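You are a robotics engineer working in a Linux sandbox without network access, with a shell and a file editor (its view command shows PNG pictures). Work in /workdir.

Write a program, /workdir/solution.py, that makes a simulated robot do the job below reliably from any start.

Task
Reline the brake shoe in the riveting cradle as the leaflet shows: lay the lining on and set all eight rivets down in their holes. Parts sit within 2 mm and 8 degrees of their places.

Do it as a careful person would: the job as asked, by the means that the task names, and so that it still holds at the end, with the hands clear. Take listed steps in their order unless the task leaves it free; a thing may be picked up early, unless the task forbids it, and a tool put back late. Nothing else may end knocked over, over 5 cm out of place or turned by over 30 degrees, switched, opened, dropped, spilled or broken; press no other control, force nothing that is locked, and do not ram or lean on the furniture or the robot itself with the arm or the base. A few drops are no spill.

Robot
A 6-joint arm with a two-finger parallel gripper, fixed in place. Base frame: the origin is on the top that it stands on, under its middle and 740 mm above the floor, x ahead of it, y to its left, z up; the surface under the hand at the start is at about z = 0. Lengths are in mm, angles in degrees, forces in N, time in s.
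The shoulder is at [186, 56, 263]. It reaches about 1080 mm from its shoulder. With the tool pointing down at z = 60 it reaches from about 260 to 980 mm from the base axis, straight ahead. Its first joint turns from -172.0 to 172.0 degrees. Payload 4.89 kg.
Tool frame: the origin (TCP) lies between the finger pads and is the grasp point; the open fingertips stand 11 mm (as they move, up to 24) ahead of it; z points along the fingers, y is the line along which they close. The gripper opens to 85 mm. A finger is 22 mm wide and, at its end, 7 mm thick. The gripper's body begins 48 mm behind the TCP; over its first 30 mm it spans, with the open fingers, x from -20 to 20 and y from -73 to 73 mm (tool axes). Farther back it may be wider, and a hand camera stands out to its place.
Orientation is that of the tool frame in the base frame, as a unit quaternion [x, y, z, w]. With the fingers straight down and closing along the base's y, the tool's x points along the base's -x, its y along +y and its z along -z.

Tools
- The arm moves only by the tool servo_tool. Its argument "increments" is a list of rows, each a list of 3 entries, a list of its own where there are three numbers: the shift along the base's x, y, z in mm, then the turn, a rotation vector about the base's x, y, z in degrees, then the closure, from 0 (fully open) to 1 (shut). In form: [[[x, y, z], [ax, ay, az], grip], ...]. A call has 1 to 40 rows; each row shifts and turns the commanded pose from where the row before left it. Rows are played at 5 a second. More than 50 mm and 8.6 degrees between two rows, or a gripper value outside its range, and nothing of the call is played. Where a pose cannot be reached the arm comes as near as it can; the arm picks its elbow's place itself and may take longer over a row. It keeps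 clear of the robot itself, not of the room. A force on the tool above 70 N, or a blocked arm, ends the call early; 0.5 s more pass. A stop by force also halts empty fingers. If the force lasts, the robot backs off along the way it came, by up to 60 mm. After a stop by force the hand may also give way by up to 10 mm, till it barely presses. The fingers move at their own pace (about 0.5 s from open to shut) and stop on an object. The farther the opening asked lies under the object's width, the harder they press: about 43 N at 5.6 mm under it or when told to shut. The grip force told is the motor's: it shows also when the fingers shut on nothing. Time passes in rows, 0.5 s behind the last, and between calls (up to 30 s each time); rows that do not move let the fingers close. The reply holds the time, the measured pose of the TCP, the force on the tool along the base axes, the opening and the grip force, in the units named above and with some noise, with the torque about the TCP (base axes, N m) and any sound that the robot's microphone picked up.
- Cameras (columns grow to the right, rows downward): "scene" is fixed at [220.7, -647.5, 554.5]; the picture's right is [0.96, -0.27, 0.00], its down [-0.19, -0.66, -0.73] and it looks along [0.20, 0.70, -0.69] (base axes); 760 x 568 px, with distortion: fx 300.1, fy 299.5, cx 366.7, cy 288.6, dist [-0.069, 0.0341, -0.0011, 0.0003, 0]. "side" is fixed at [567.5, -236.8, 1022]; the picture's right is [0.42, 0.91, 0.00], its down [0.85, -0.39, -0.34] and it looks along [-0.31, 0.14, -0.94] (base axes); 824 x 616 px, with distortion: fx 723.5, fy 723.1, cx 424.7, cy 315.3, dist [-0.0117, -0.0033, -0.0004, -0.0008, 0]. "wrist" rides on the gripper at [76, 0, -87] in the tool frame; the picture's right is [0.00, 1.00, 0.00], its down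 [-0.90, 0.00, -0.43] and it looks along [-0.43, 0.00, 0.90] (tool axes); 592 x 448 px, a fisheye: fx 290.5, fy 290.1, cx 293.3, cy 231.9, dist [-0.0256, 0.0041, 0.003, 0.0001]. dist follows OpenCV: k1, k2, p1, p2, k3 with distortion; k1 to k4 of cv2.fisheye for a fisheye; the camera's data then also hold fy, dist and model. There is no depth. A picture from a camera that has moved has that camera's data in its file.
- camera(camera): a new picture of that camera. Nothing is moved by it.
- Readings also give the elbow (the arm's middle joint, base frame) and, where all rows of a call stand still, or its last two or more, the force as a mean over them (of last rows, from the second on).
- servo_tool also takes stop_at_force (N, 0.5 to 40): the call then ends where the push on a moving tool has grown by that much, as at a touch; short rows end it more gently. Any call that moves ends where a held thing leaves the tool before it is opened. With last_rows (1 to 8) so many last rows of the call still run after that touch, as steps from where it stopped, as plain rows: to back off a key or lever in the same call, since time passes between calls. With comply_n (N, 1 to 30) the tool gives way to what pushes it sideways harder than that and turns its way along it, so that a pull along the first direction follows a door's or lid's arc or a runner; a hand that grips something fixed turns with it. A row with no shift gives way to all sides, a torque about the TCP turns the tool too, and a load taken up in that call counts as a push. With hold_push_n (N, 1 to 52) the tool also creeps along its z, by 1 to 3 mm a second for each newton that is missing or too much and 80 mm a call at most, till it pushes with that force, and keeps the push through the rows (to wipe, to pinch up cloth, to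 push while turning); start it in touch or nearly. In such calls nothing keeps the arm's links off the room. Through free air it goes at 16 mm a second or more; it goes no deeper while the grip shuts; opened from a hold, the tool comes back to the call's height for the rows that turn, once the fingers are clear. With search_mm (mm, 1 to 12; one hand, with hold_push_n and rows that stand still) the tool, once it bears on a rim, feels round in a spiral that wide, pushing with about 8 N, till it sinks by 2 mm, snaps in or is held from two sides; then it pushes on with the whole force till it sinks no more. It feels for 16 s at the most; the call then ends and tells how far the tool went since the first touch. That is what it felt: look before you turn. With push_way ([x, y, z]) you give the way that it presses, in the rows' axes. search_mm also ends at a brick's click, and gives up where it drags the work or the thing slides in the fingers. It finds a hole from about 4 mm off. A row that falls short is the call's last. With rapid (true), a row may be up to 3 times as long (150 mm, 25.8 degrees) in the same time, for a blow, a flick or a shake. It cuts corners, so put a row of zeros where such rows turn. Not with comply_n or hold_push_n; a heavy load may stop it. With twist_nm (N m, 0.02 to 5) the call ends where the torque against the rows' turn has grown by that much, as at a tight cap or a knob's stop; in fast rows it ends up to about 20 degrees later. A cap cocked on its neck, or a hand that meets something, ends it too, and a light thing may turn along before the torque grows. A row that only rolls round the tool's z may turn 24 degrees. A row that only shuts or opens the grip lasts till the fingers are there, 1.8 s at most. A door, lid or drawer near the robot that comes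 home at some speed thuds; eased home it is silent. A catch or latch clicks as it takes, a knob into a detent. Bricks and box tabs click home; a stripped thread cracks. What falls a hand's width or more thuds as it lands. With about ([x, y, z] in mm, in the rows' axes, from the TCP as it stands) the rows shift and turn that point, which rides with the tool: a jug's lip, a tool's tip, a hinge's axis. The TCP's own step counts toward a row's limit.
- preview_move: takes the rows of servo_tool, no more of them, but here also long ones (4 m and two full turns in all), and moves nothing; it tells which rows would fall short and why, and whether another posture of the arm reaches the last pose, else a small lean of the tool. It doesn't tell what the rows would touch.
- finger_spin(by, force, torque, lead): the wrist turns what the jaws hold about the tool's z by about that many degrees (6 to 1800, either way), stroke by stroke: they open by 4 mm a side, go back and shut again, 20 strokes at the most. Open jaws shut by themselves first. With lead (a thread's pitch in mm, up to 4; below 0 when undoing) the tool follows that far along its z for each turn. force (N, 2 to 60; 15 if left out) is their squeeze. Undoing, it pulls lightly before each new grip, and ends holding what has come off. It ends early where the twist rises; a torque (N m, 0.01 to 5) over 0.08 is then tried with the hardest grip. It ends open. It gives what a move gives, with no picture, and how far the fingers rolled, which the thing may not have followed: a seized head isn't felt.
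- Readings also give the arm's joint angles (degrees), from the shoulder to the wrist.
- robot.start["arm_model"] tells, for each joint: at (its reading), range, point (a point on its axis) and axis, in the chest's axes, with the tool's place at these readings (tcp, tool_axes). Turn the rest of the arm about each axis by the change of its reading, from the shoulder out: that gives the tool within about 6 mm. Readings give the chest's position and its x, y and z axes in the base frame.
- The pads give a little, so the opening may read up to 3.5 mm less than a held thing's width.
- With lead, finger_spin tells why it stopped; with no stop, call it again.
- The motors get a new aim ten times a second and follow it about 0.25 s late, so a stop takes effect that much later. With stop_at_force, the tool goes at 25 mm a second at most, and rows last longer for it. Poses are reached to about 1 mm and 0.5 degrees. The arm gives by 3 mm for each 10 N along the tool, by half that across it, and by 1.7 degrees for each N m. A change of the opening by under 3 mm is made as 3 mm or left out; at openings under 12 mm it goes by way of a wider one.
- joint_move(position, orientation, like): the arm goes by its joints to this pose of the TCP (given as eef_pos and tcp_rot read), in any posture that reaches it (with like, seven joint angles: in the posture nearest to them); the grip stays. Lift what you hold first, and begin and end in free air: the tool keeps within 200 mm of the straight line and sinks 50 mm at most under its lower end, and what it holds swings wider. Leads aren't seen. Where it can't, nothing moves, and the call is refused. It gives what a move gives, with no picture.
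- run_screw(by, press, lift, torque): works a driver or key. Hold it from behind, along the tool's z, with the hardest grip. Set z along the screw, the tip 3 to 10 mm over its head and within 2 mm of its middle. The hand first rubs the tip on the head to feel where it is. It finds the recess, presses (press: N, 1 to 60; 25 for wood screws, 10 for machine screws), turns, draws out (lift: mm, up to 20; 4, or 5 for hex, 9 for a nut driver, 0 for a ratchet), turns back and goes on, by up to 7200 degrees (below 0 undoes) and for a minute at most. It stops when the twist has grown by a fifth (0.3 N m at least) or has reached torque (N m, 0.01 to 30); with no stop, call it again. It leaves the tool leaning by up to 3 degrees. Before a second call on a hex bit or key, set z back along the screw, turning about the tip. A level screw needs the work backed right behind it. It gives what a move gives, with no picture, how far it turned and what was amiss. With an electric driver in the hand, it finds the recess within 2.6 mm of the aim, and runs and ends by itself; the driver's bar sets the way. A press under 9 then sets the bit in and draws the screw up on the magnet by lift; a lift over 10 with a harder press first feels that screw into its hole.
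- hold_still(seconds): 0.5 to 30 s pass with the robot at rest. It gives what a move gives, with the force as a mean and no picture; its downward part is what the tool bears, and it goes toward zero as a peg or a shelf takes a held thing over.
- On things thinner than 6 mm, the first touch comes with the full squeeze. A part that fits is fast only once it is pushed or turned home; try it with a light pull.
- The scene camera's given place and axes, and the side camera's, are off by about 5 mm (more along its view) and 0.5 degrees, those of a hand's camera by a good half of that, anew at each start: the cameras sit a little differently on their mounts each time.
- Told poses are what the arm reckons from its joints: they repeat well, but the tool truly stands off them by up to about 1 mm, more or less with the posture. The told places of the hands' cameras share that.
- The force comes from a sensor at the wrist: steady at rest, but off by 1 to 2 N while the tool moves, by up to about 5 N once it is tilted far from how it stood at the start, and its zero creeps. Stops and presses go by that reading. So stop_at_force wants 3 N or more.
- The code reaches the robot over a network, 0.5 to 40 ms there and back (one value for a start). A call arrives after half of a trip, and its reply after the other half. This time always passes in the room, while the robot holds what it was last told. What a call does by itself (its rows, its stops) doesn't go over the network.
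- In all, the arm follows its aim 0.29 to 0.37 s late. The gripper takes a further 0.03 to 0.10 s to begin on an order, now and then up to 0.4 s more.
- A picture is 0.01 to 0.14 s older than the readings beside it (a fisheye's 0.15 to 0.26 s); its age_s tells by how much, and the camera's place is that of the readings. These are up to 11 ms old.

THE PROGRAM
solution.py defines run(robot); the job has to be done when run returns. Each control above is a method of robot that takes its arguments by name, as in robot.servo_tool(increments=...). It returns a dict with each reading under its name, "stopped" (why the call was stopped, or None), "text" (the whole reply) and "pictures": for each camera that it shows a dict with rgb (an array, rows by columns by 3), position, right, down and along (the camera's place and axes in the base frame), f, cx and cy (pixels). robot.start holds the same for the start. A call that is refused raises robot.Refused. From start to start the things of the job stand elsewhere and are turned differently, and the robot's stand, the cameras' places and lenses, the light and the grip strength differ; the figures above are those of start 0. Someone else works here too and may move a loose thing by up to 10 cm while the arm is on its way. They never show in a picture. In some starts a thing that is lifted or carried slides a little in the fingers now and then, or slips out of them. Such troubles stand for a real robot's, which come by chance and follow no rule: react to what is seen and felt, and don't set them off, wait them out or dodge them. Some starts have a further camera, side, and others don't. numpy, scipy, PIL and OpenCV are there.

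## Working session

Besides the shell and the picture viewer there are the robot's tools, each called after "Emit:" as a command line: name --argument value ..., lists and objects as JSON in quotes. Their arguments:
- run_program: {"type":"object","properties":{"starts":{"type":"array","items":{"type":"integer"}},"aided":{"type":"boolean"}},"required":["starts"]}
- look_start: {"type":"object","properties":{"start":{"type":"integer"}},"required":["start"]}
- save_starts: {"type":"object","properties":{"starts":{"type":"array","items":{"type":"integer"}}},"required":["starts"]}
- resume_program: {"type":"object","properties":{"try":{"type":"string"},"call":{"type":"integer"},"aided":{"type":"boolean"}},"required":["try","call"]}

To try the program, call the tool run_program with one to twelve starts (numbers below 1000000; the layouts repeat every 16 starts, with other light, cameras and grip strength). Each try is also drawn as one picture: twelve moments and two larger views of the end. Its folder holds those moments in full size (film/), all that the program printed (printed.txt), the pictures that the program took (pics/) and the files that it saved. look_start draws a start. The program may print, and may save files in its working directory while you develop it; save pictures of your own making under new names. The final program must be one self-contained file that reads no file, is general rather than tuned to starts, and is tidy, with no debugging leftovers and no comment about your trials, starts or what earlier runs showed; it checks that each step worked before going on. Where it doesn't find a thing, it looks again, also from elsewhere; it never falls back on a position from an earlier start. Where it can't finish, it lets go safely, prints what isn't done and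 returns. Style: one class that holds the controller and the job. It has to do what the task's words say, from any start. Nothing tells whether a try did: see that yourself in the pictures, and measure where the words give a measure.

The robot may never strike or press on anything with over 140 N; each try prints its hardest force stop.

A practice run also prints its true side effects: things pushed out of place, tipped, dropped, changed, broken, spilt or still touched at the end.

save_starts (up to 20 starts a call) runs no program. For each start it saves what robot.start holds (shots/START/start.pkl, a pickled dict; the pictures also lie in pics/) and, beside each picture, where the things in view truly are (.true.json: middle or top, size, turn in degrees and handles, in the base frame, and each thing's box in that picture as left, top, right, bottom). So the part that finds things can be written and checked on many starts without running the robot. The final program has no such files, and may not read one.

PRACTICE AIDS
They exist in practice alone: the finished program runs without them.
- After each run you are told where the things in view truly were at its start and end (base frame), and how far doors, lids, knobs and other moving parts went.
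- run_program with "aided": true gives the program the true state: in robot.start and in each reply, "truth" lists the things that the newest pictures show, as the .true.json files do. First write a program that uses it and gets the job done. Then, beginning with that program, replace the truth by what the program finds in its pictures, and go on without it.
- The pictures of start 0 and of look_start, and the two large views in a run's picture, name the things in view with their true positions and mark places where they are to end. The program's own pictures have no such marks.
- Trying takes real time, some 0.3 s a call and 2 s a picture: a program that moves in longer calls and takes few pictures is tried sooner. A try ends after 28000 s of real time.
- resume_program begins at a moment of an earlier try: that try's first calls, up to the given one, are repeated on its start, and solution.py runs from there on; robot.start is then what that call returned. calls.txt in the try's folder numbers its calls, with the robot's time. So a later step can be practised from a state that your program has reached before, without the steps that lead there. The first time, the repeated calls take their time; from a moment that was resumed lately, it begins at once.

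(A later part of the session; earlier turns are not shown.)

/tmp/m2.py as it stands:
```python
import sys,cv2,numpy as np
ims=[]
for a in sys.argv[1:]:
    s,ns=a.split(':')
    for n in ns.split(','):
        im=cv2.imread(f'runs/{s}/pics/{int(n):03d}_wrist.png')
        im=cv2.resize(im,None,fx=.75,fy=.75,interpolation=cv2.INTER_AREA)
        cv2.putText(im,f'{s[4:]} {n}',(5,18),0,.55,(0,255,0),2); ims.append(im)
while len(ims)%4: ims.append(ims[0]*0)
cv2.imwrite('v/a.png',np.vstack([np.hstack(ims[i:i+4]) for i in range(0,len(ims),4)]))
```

View /workdir/v/ends.png

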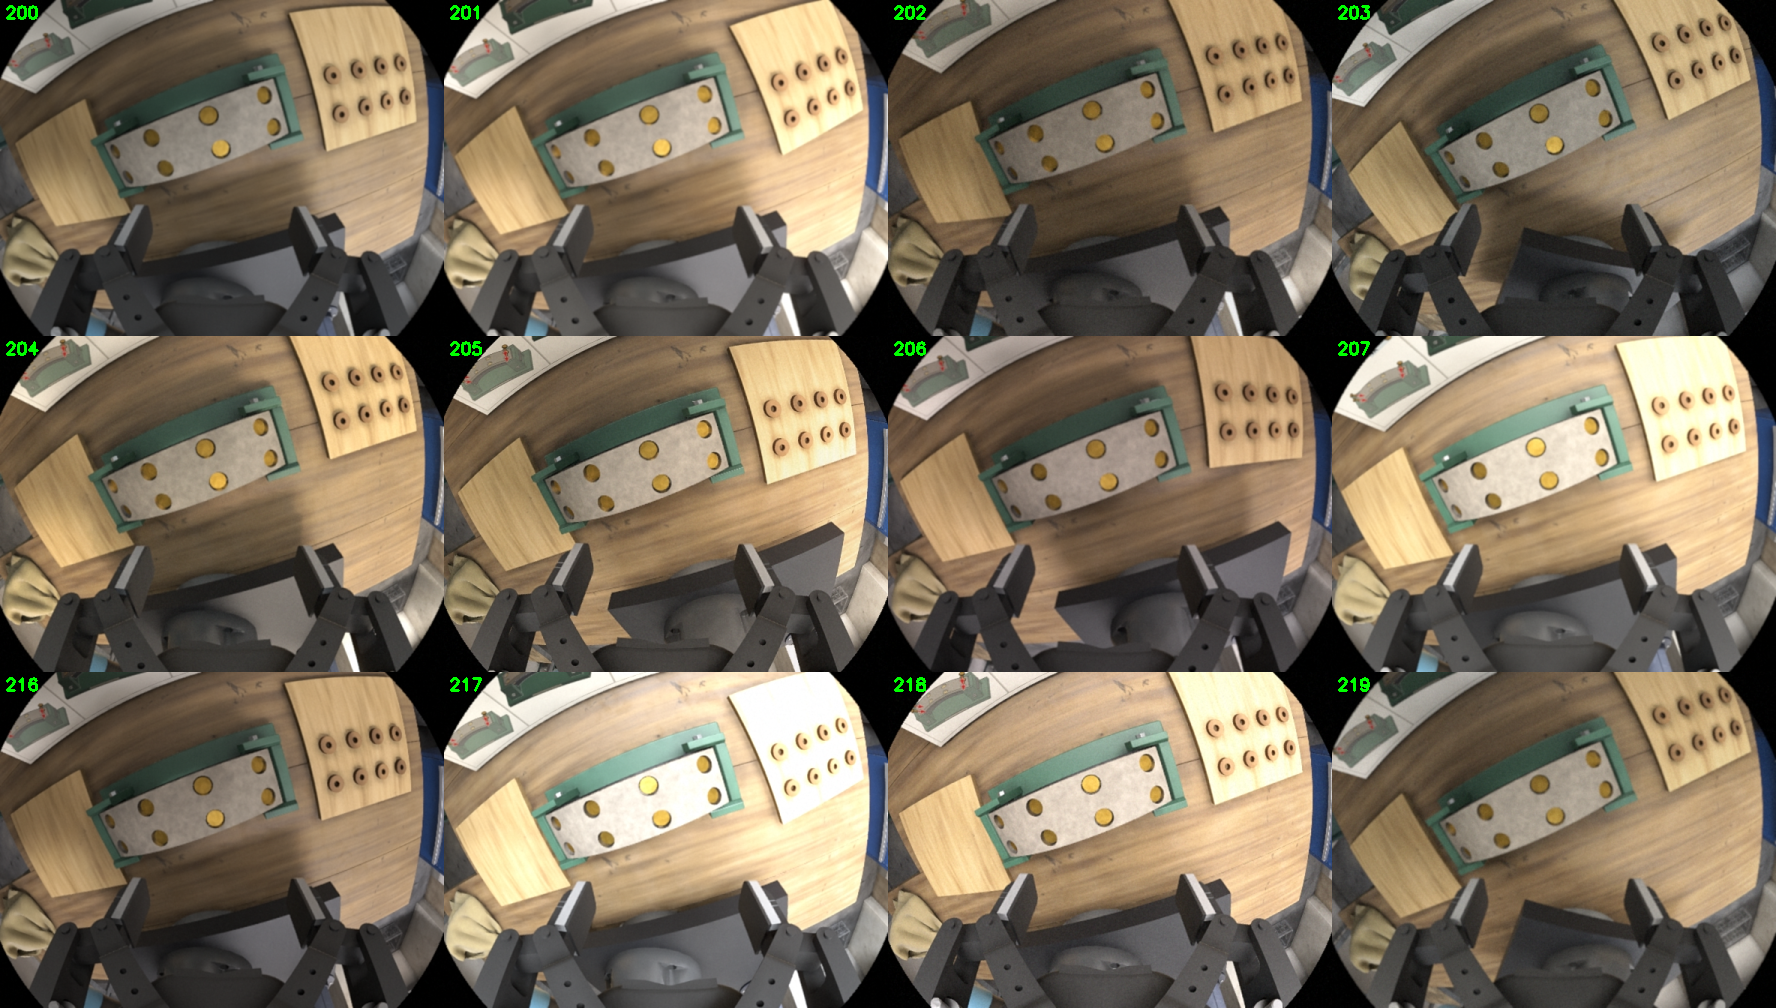

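```bash
cd /workdir && python3 /tmp/m2.py 070_start202:118,128,225,241 070_start203:103,114 070_start218:152,162 070_start216:184,194,285,295,329,338 070_start219:25,40,47,50 070_start200:108,116 070_start217:172,179,182,219
```

```text
(no output)
```

View /workdir/v/a.png

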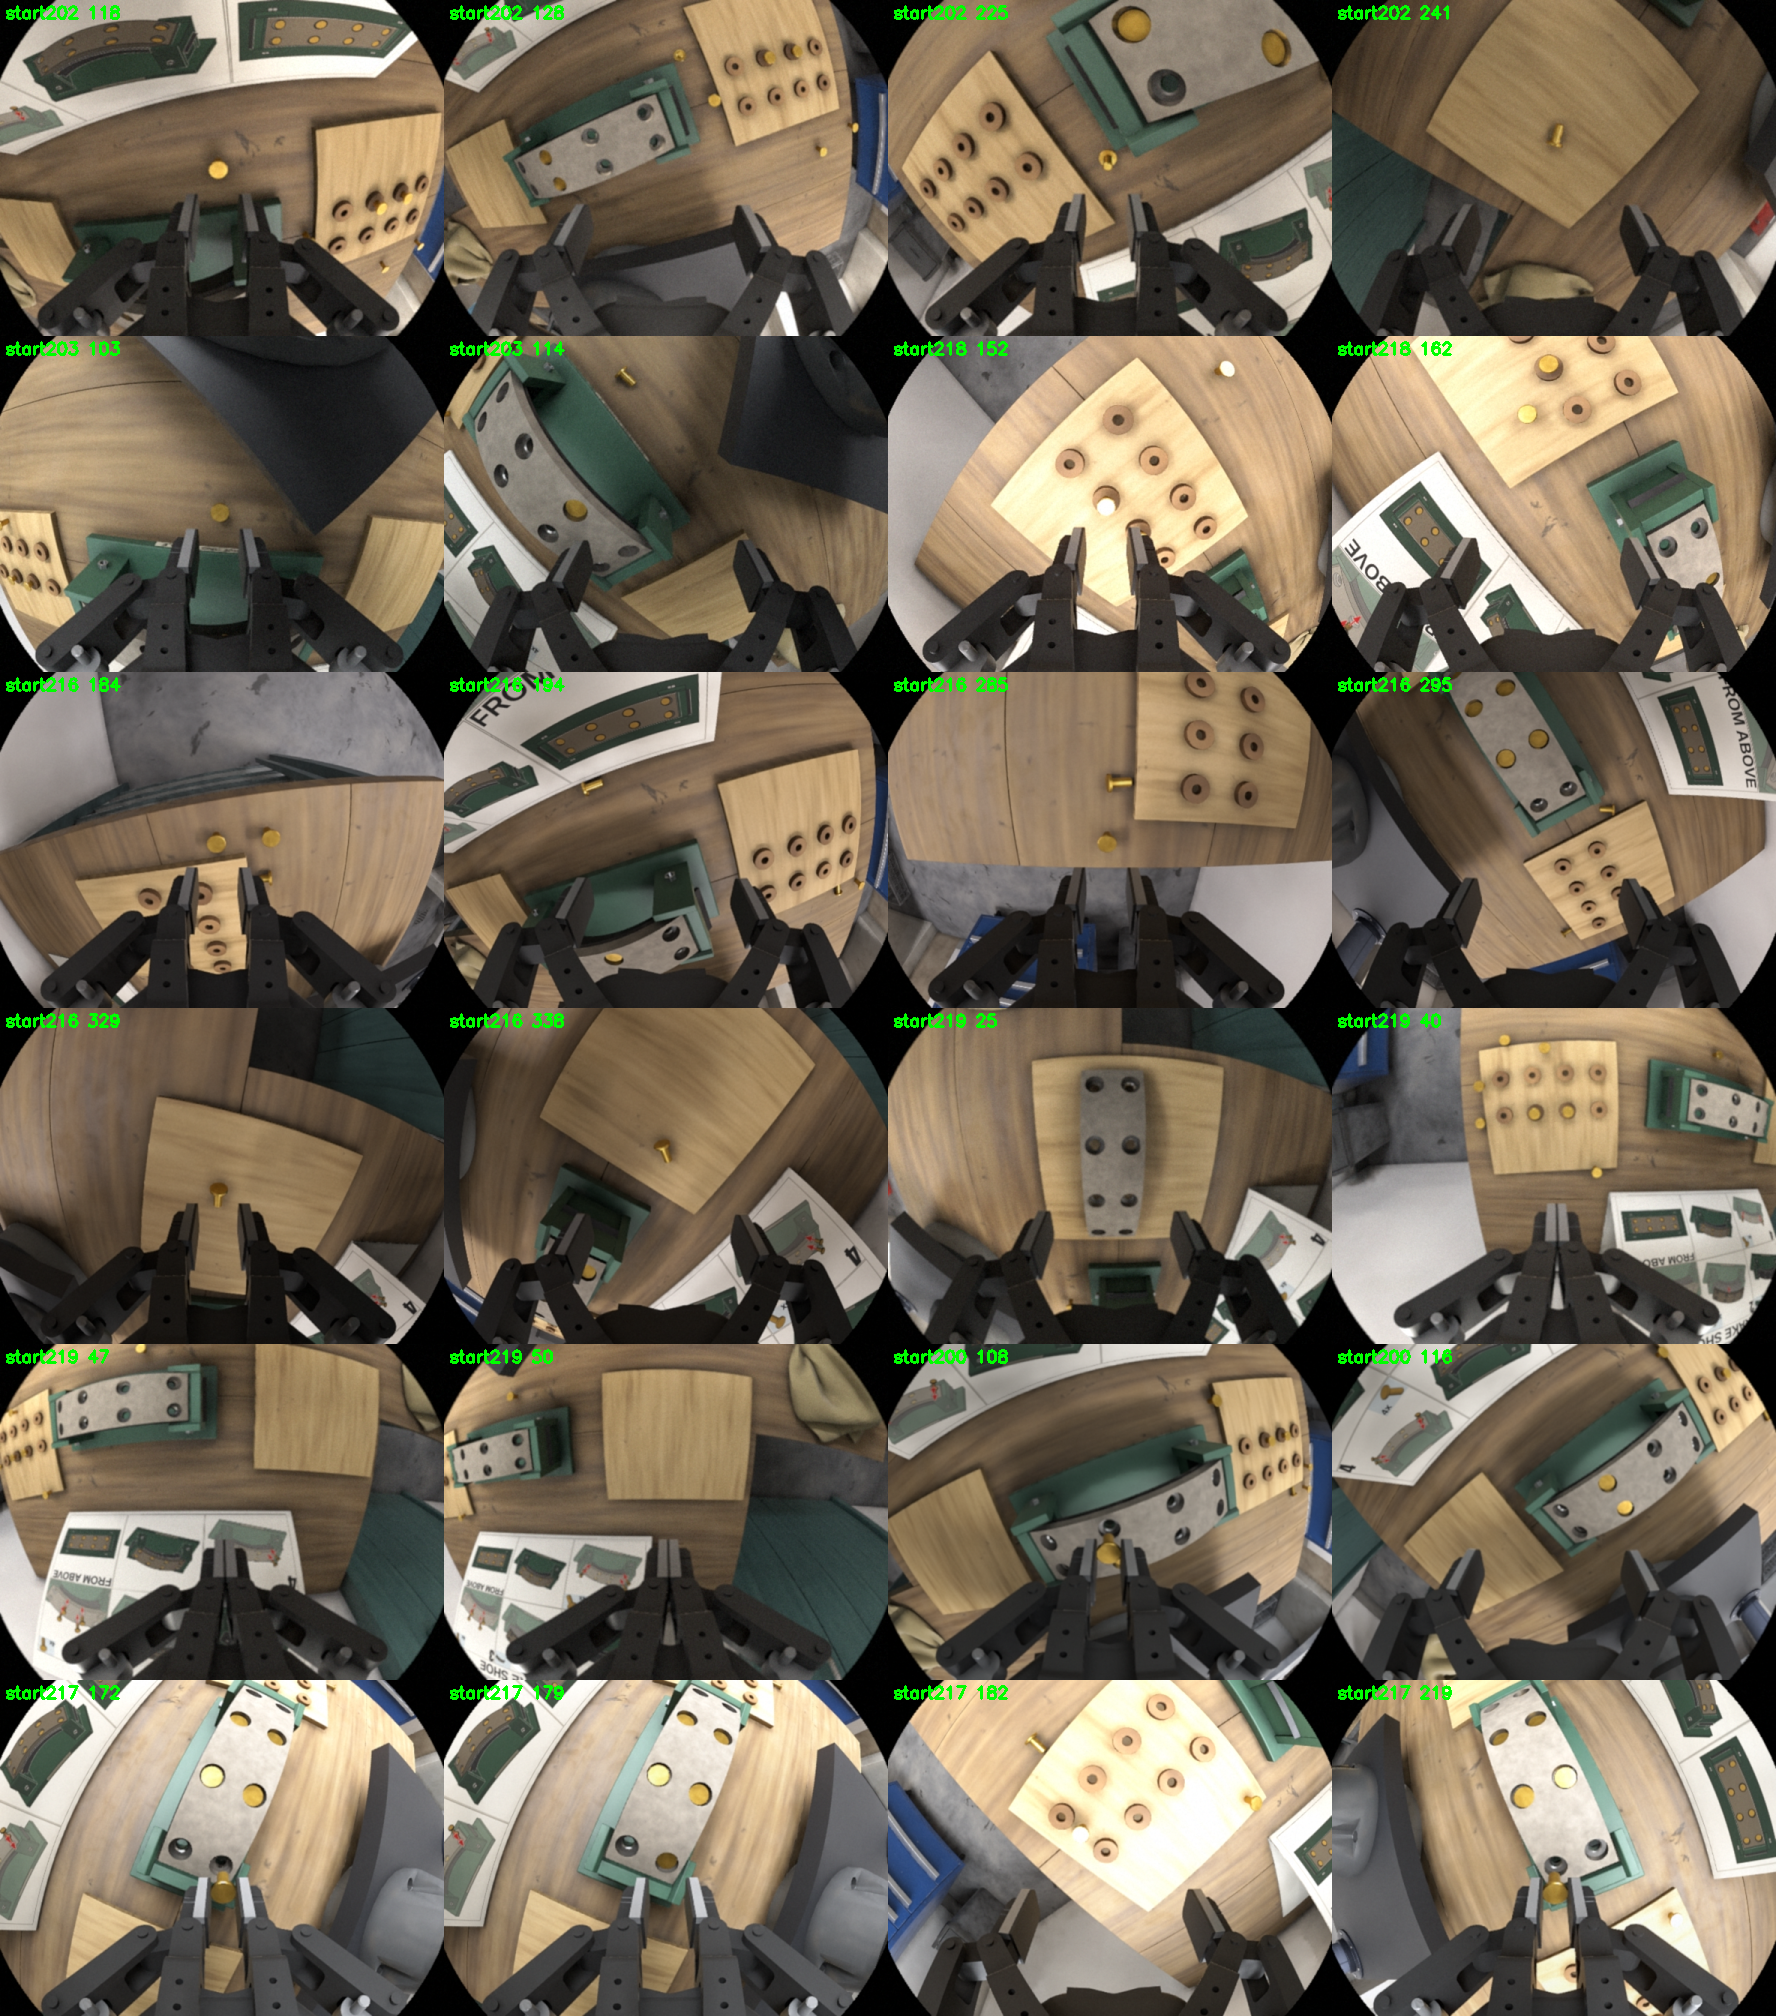

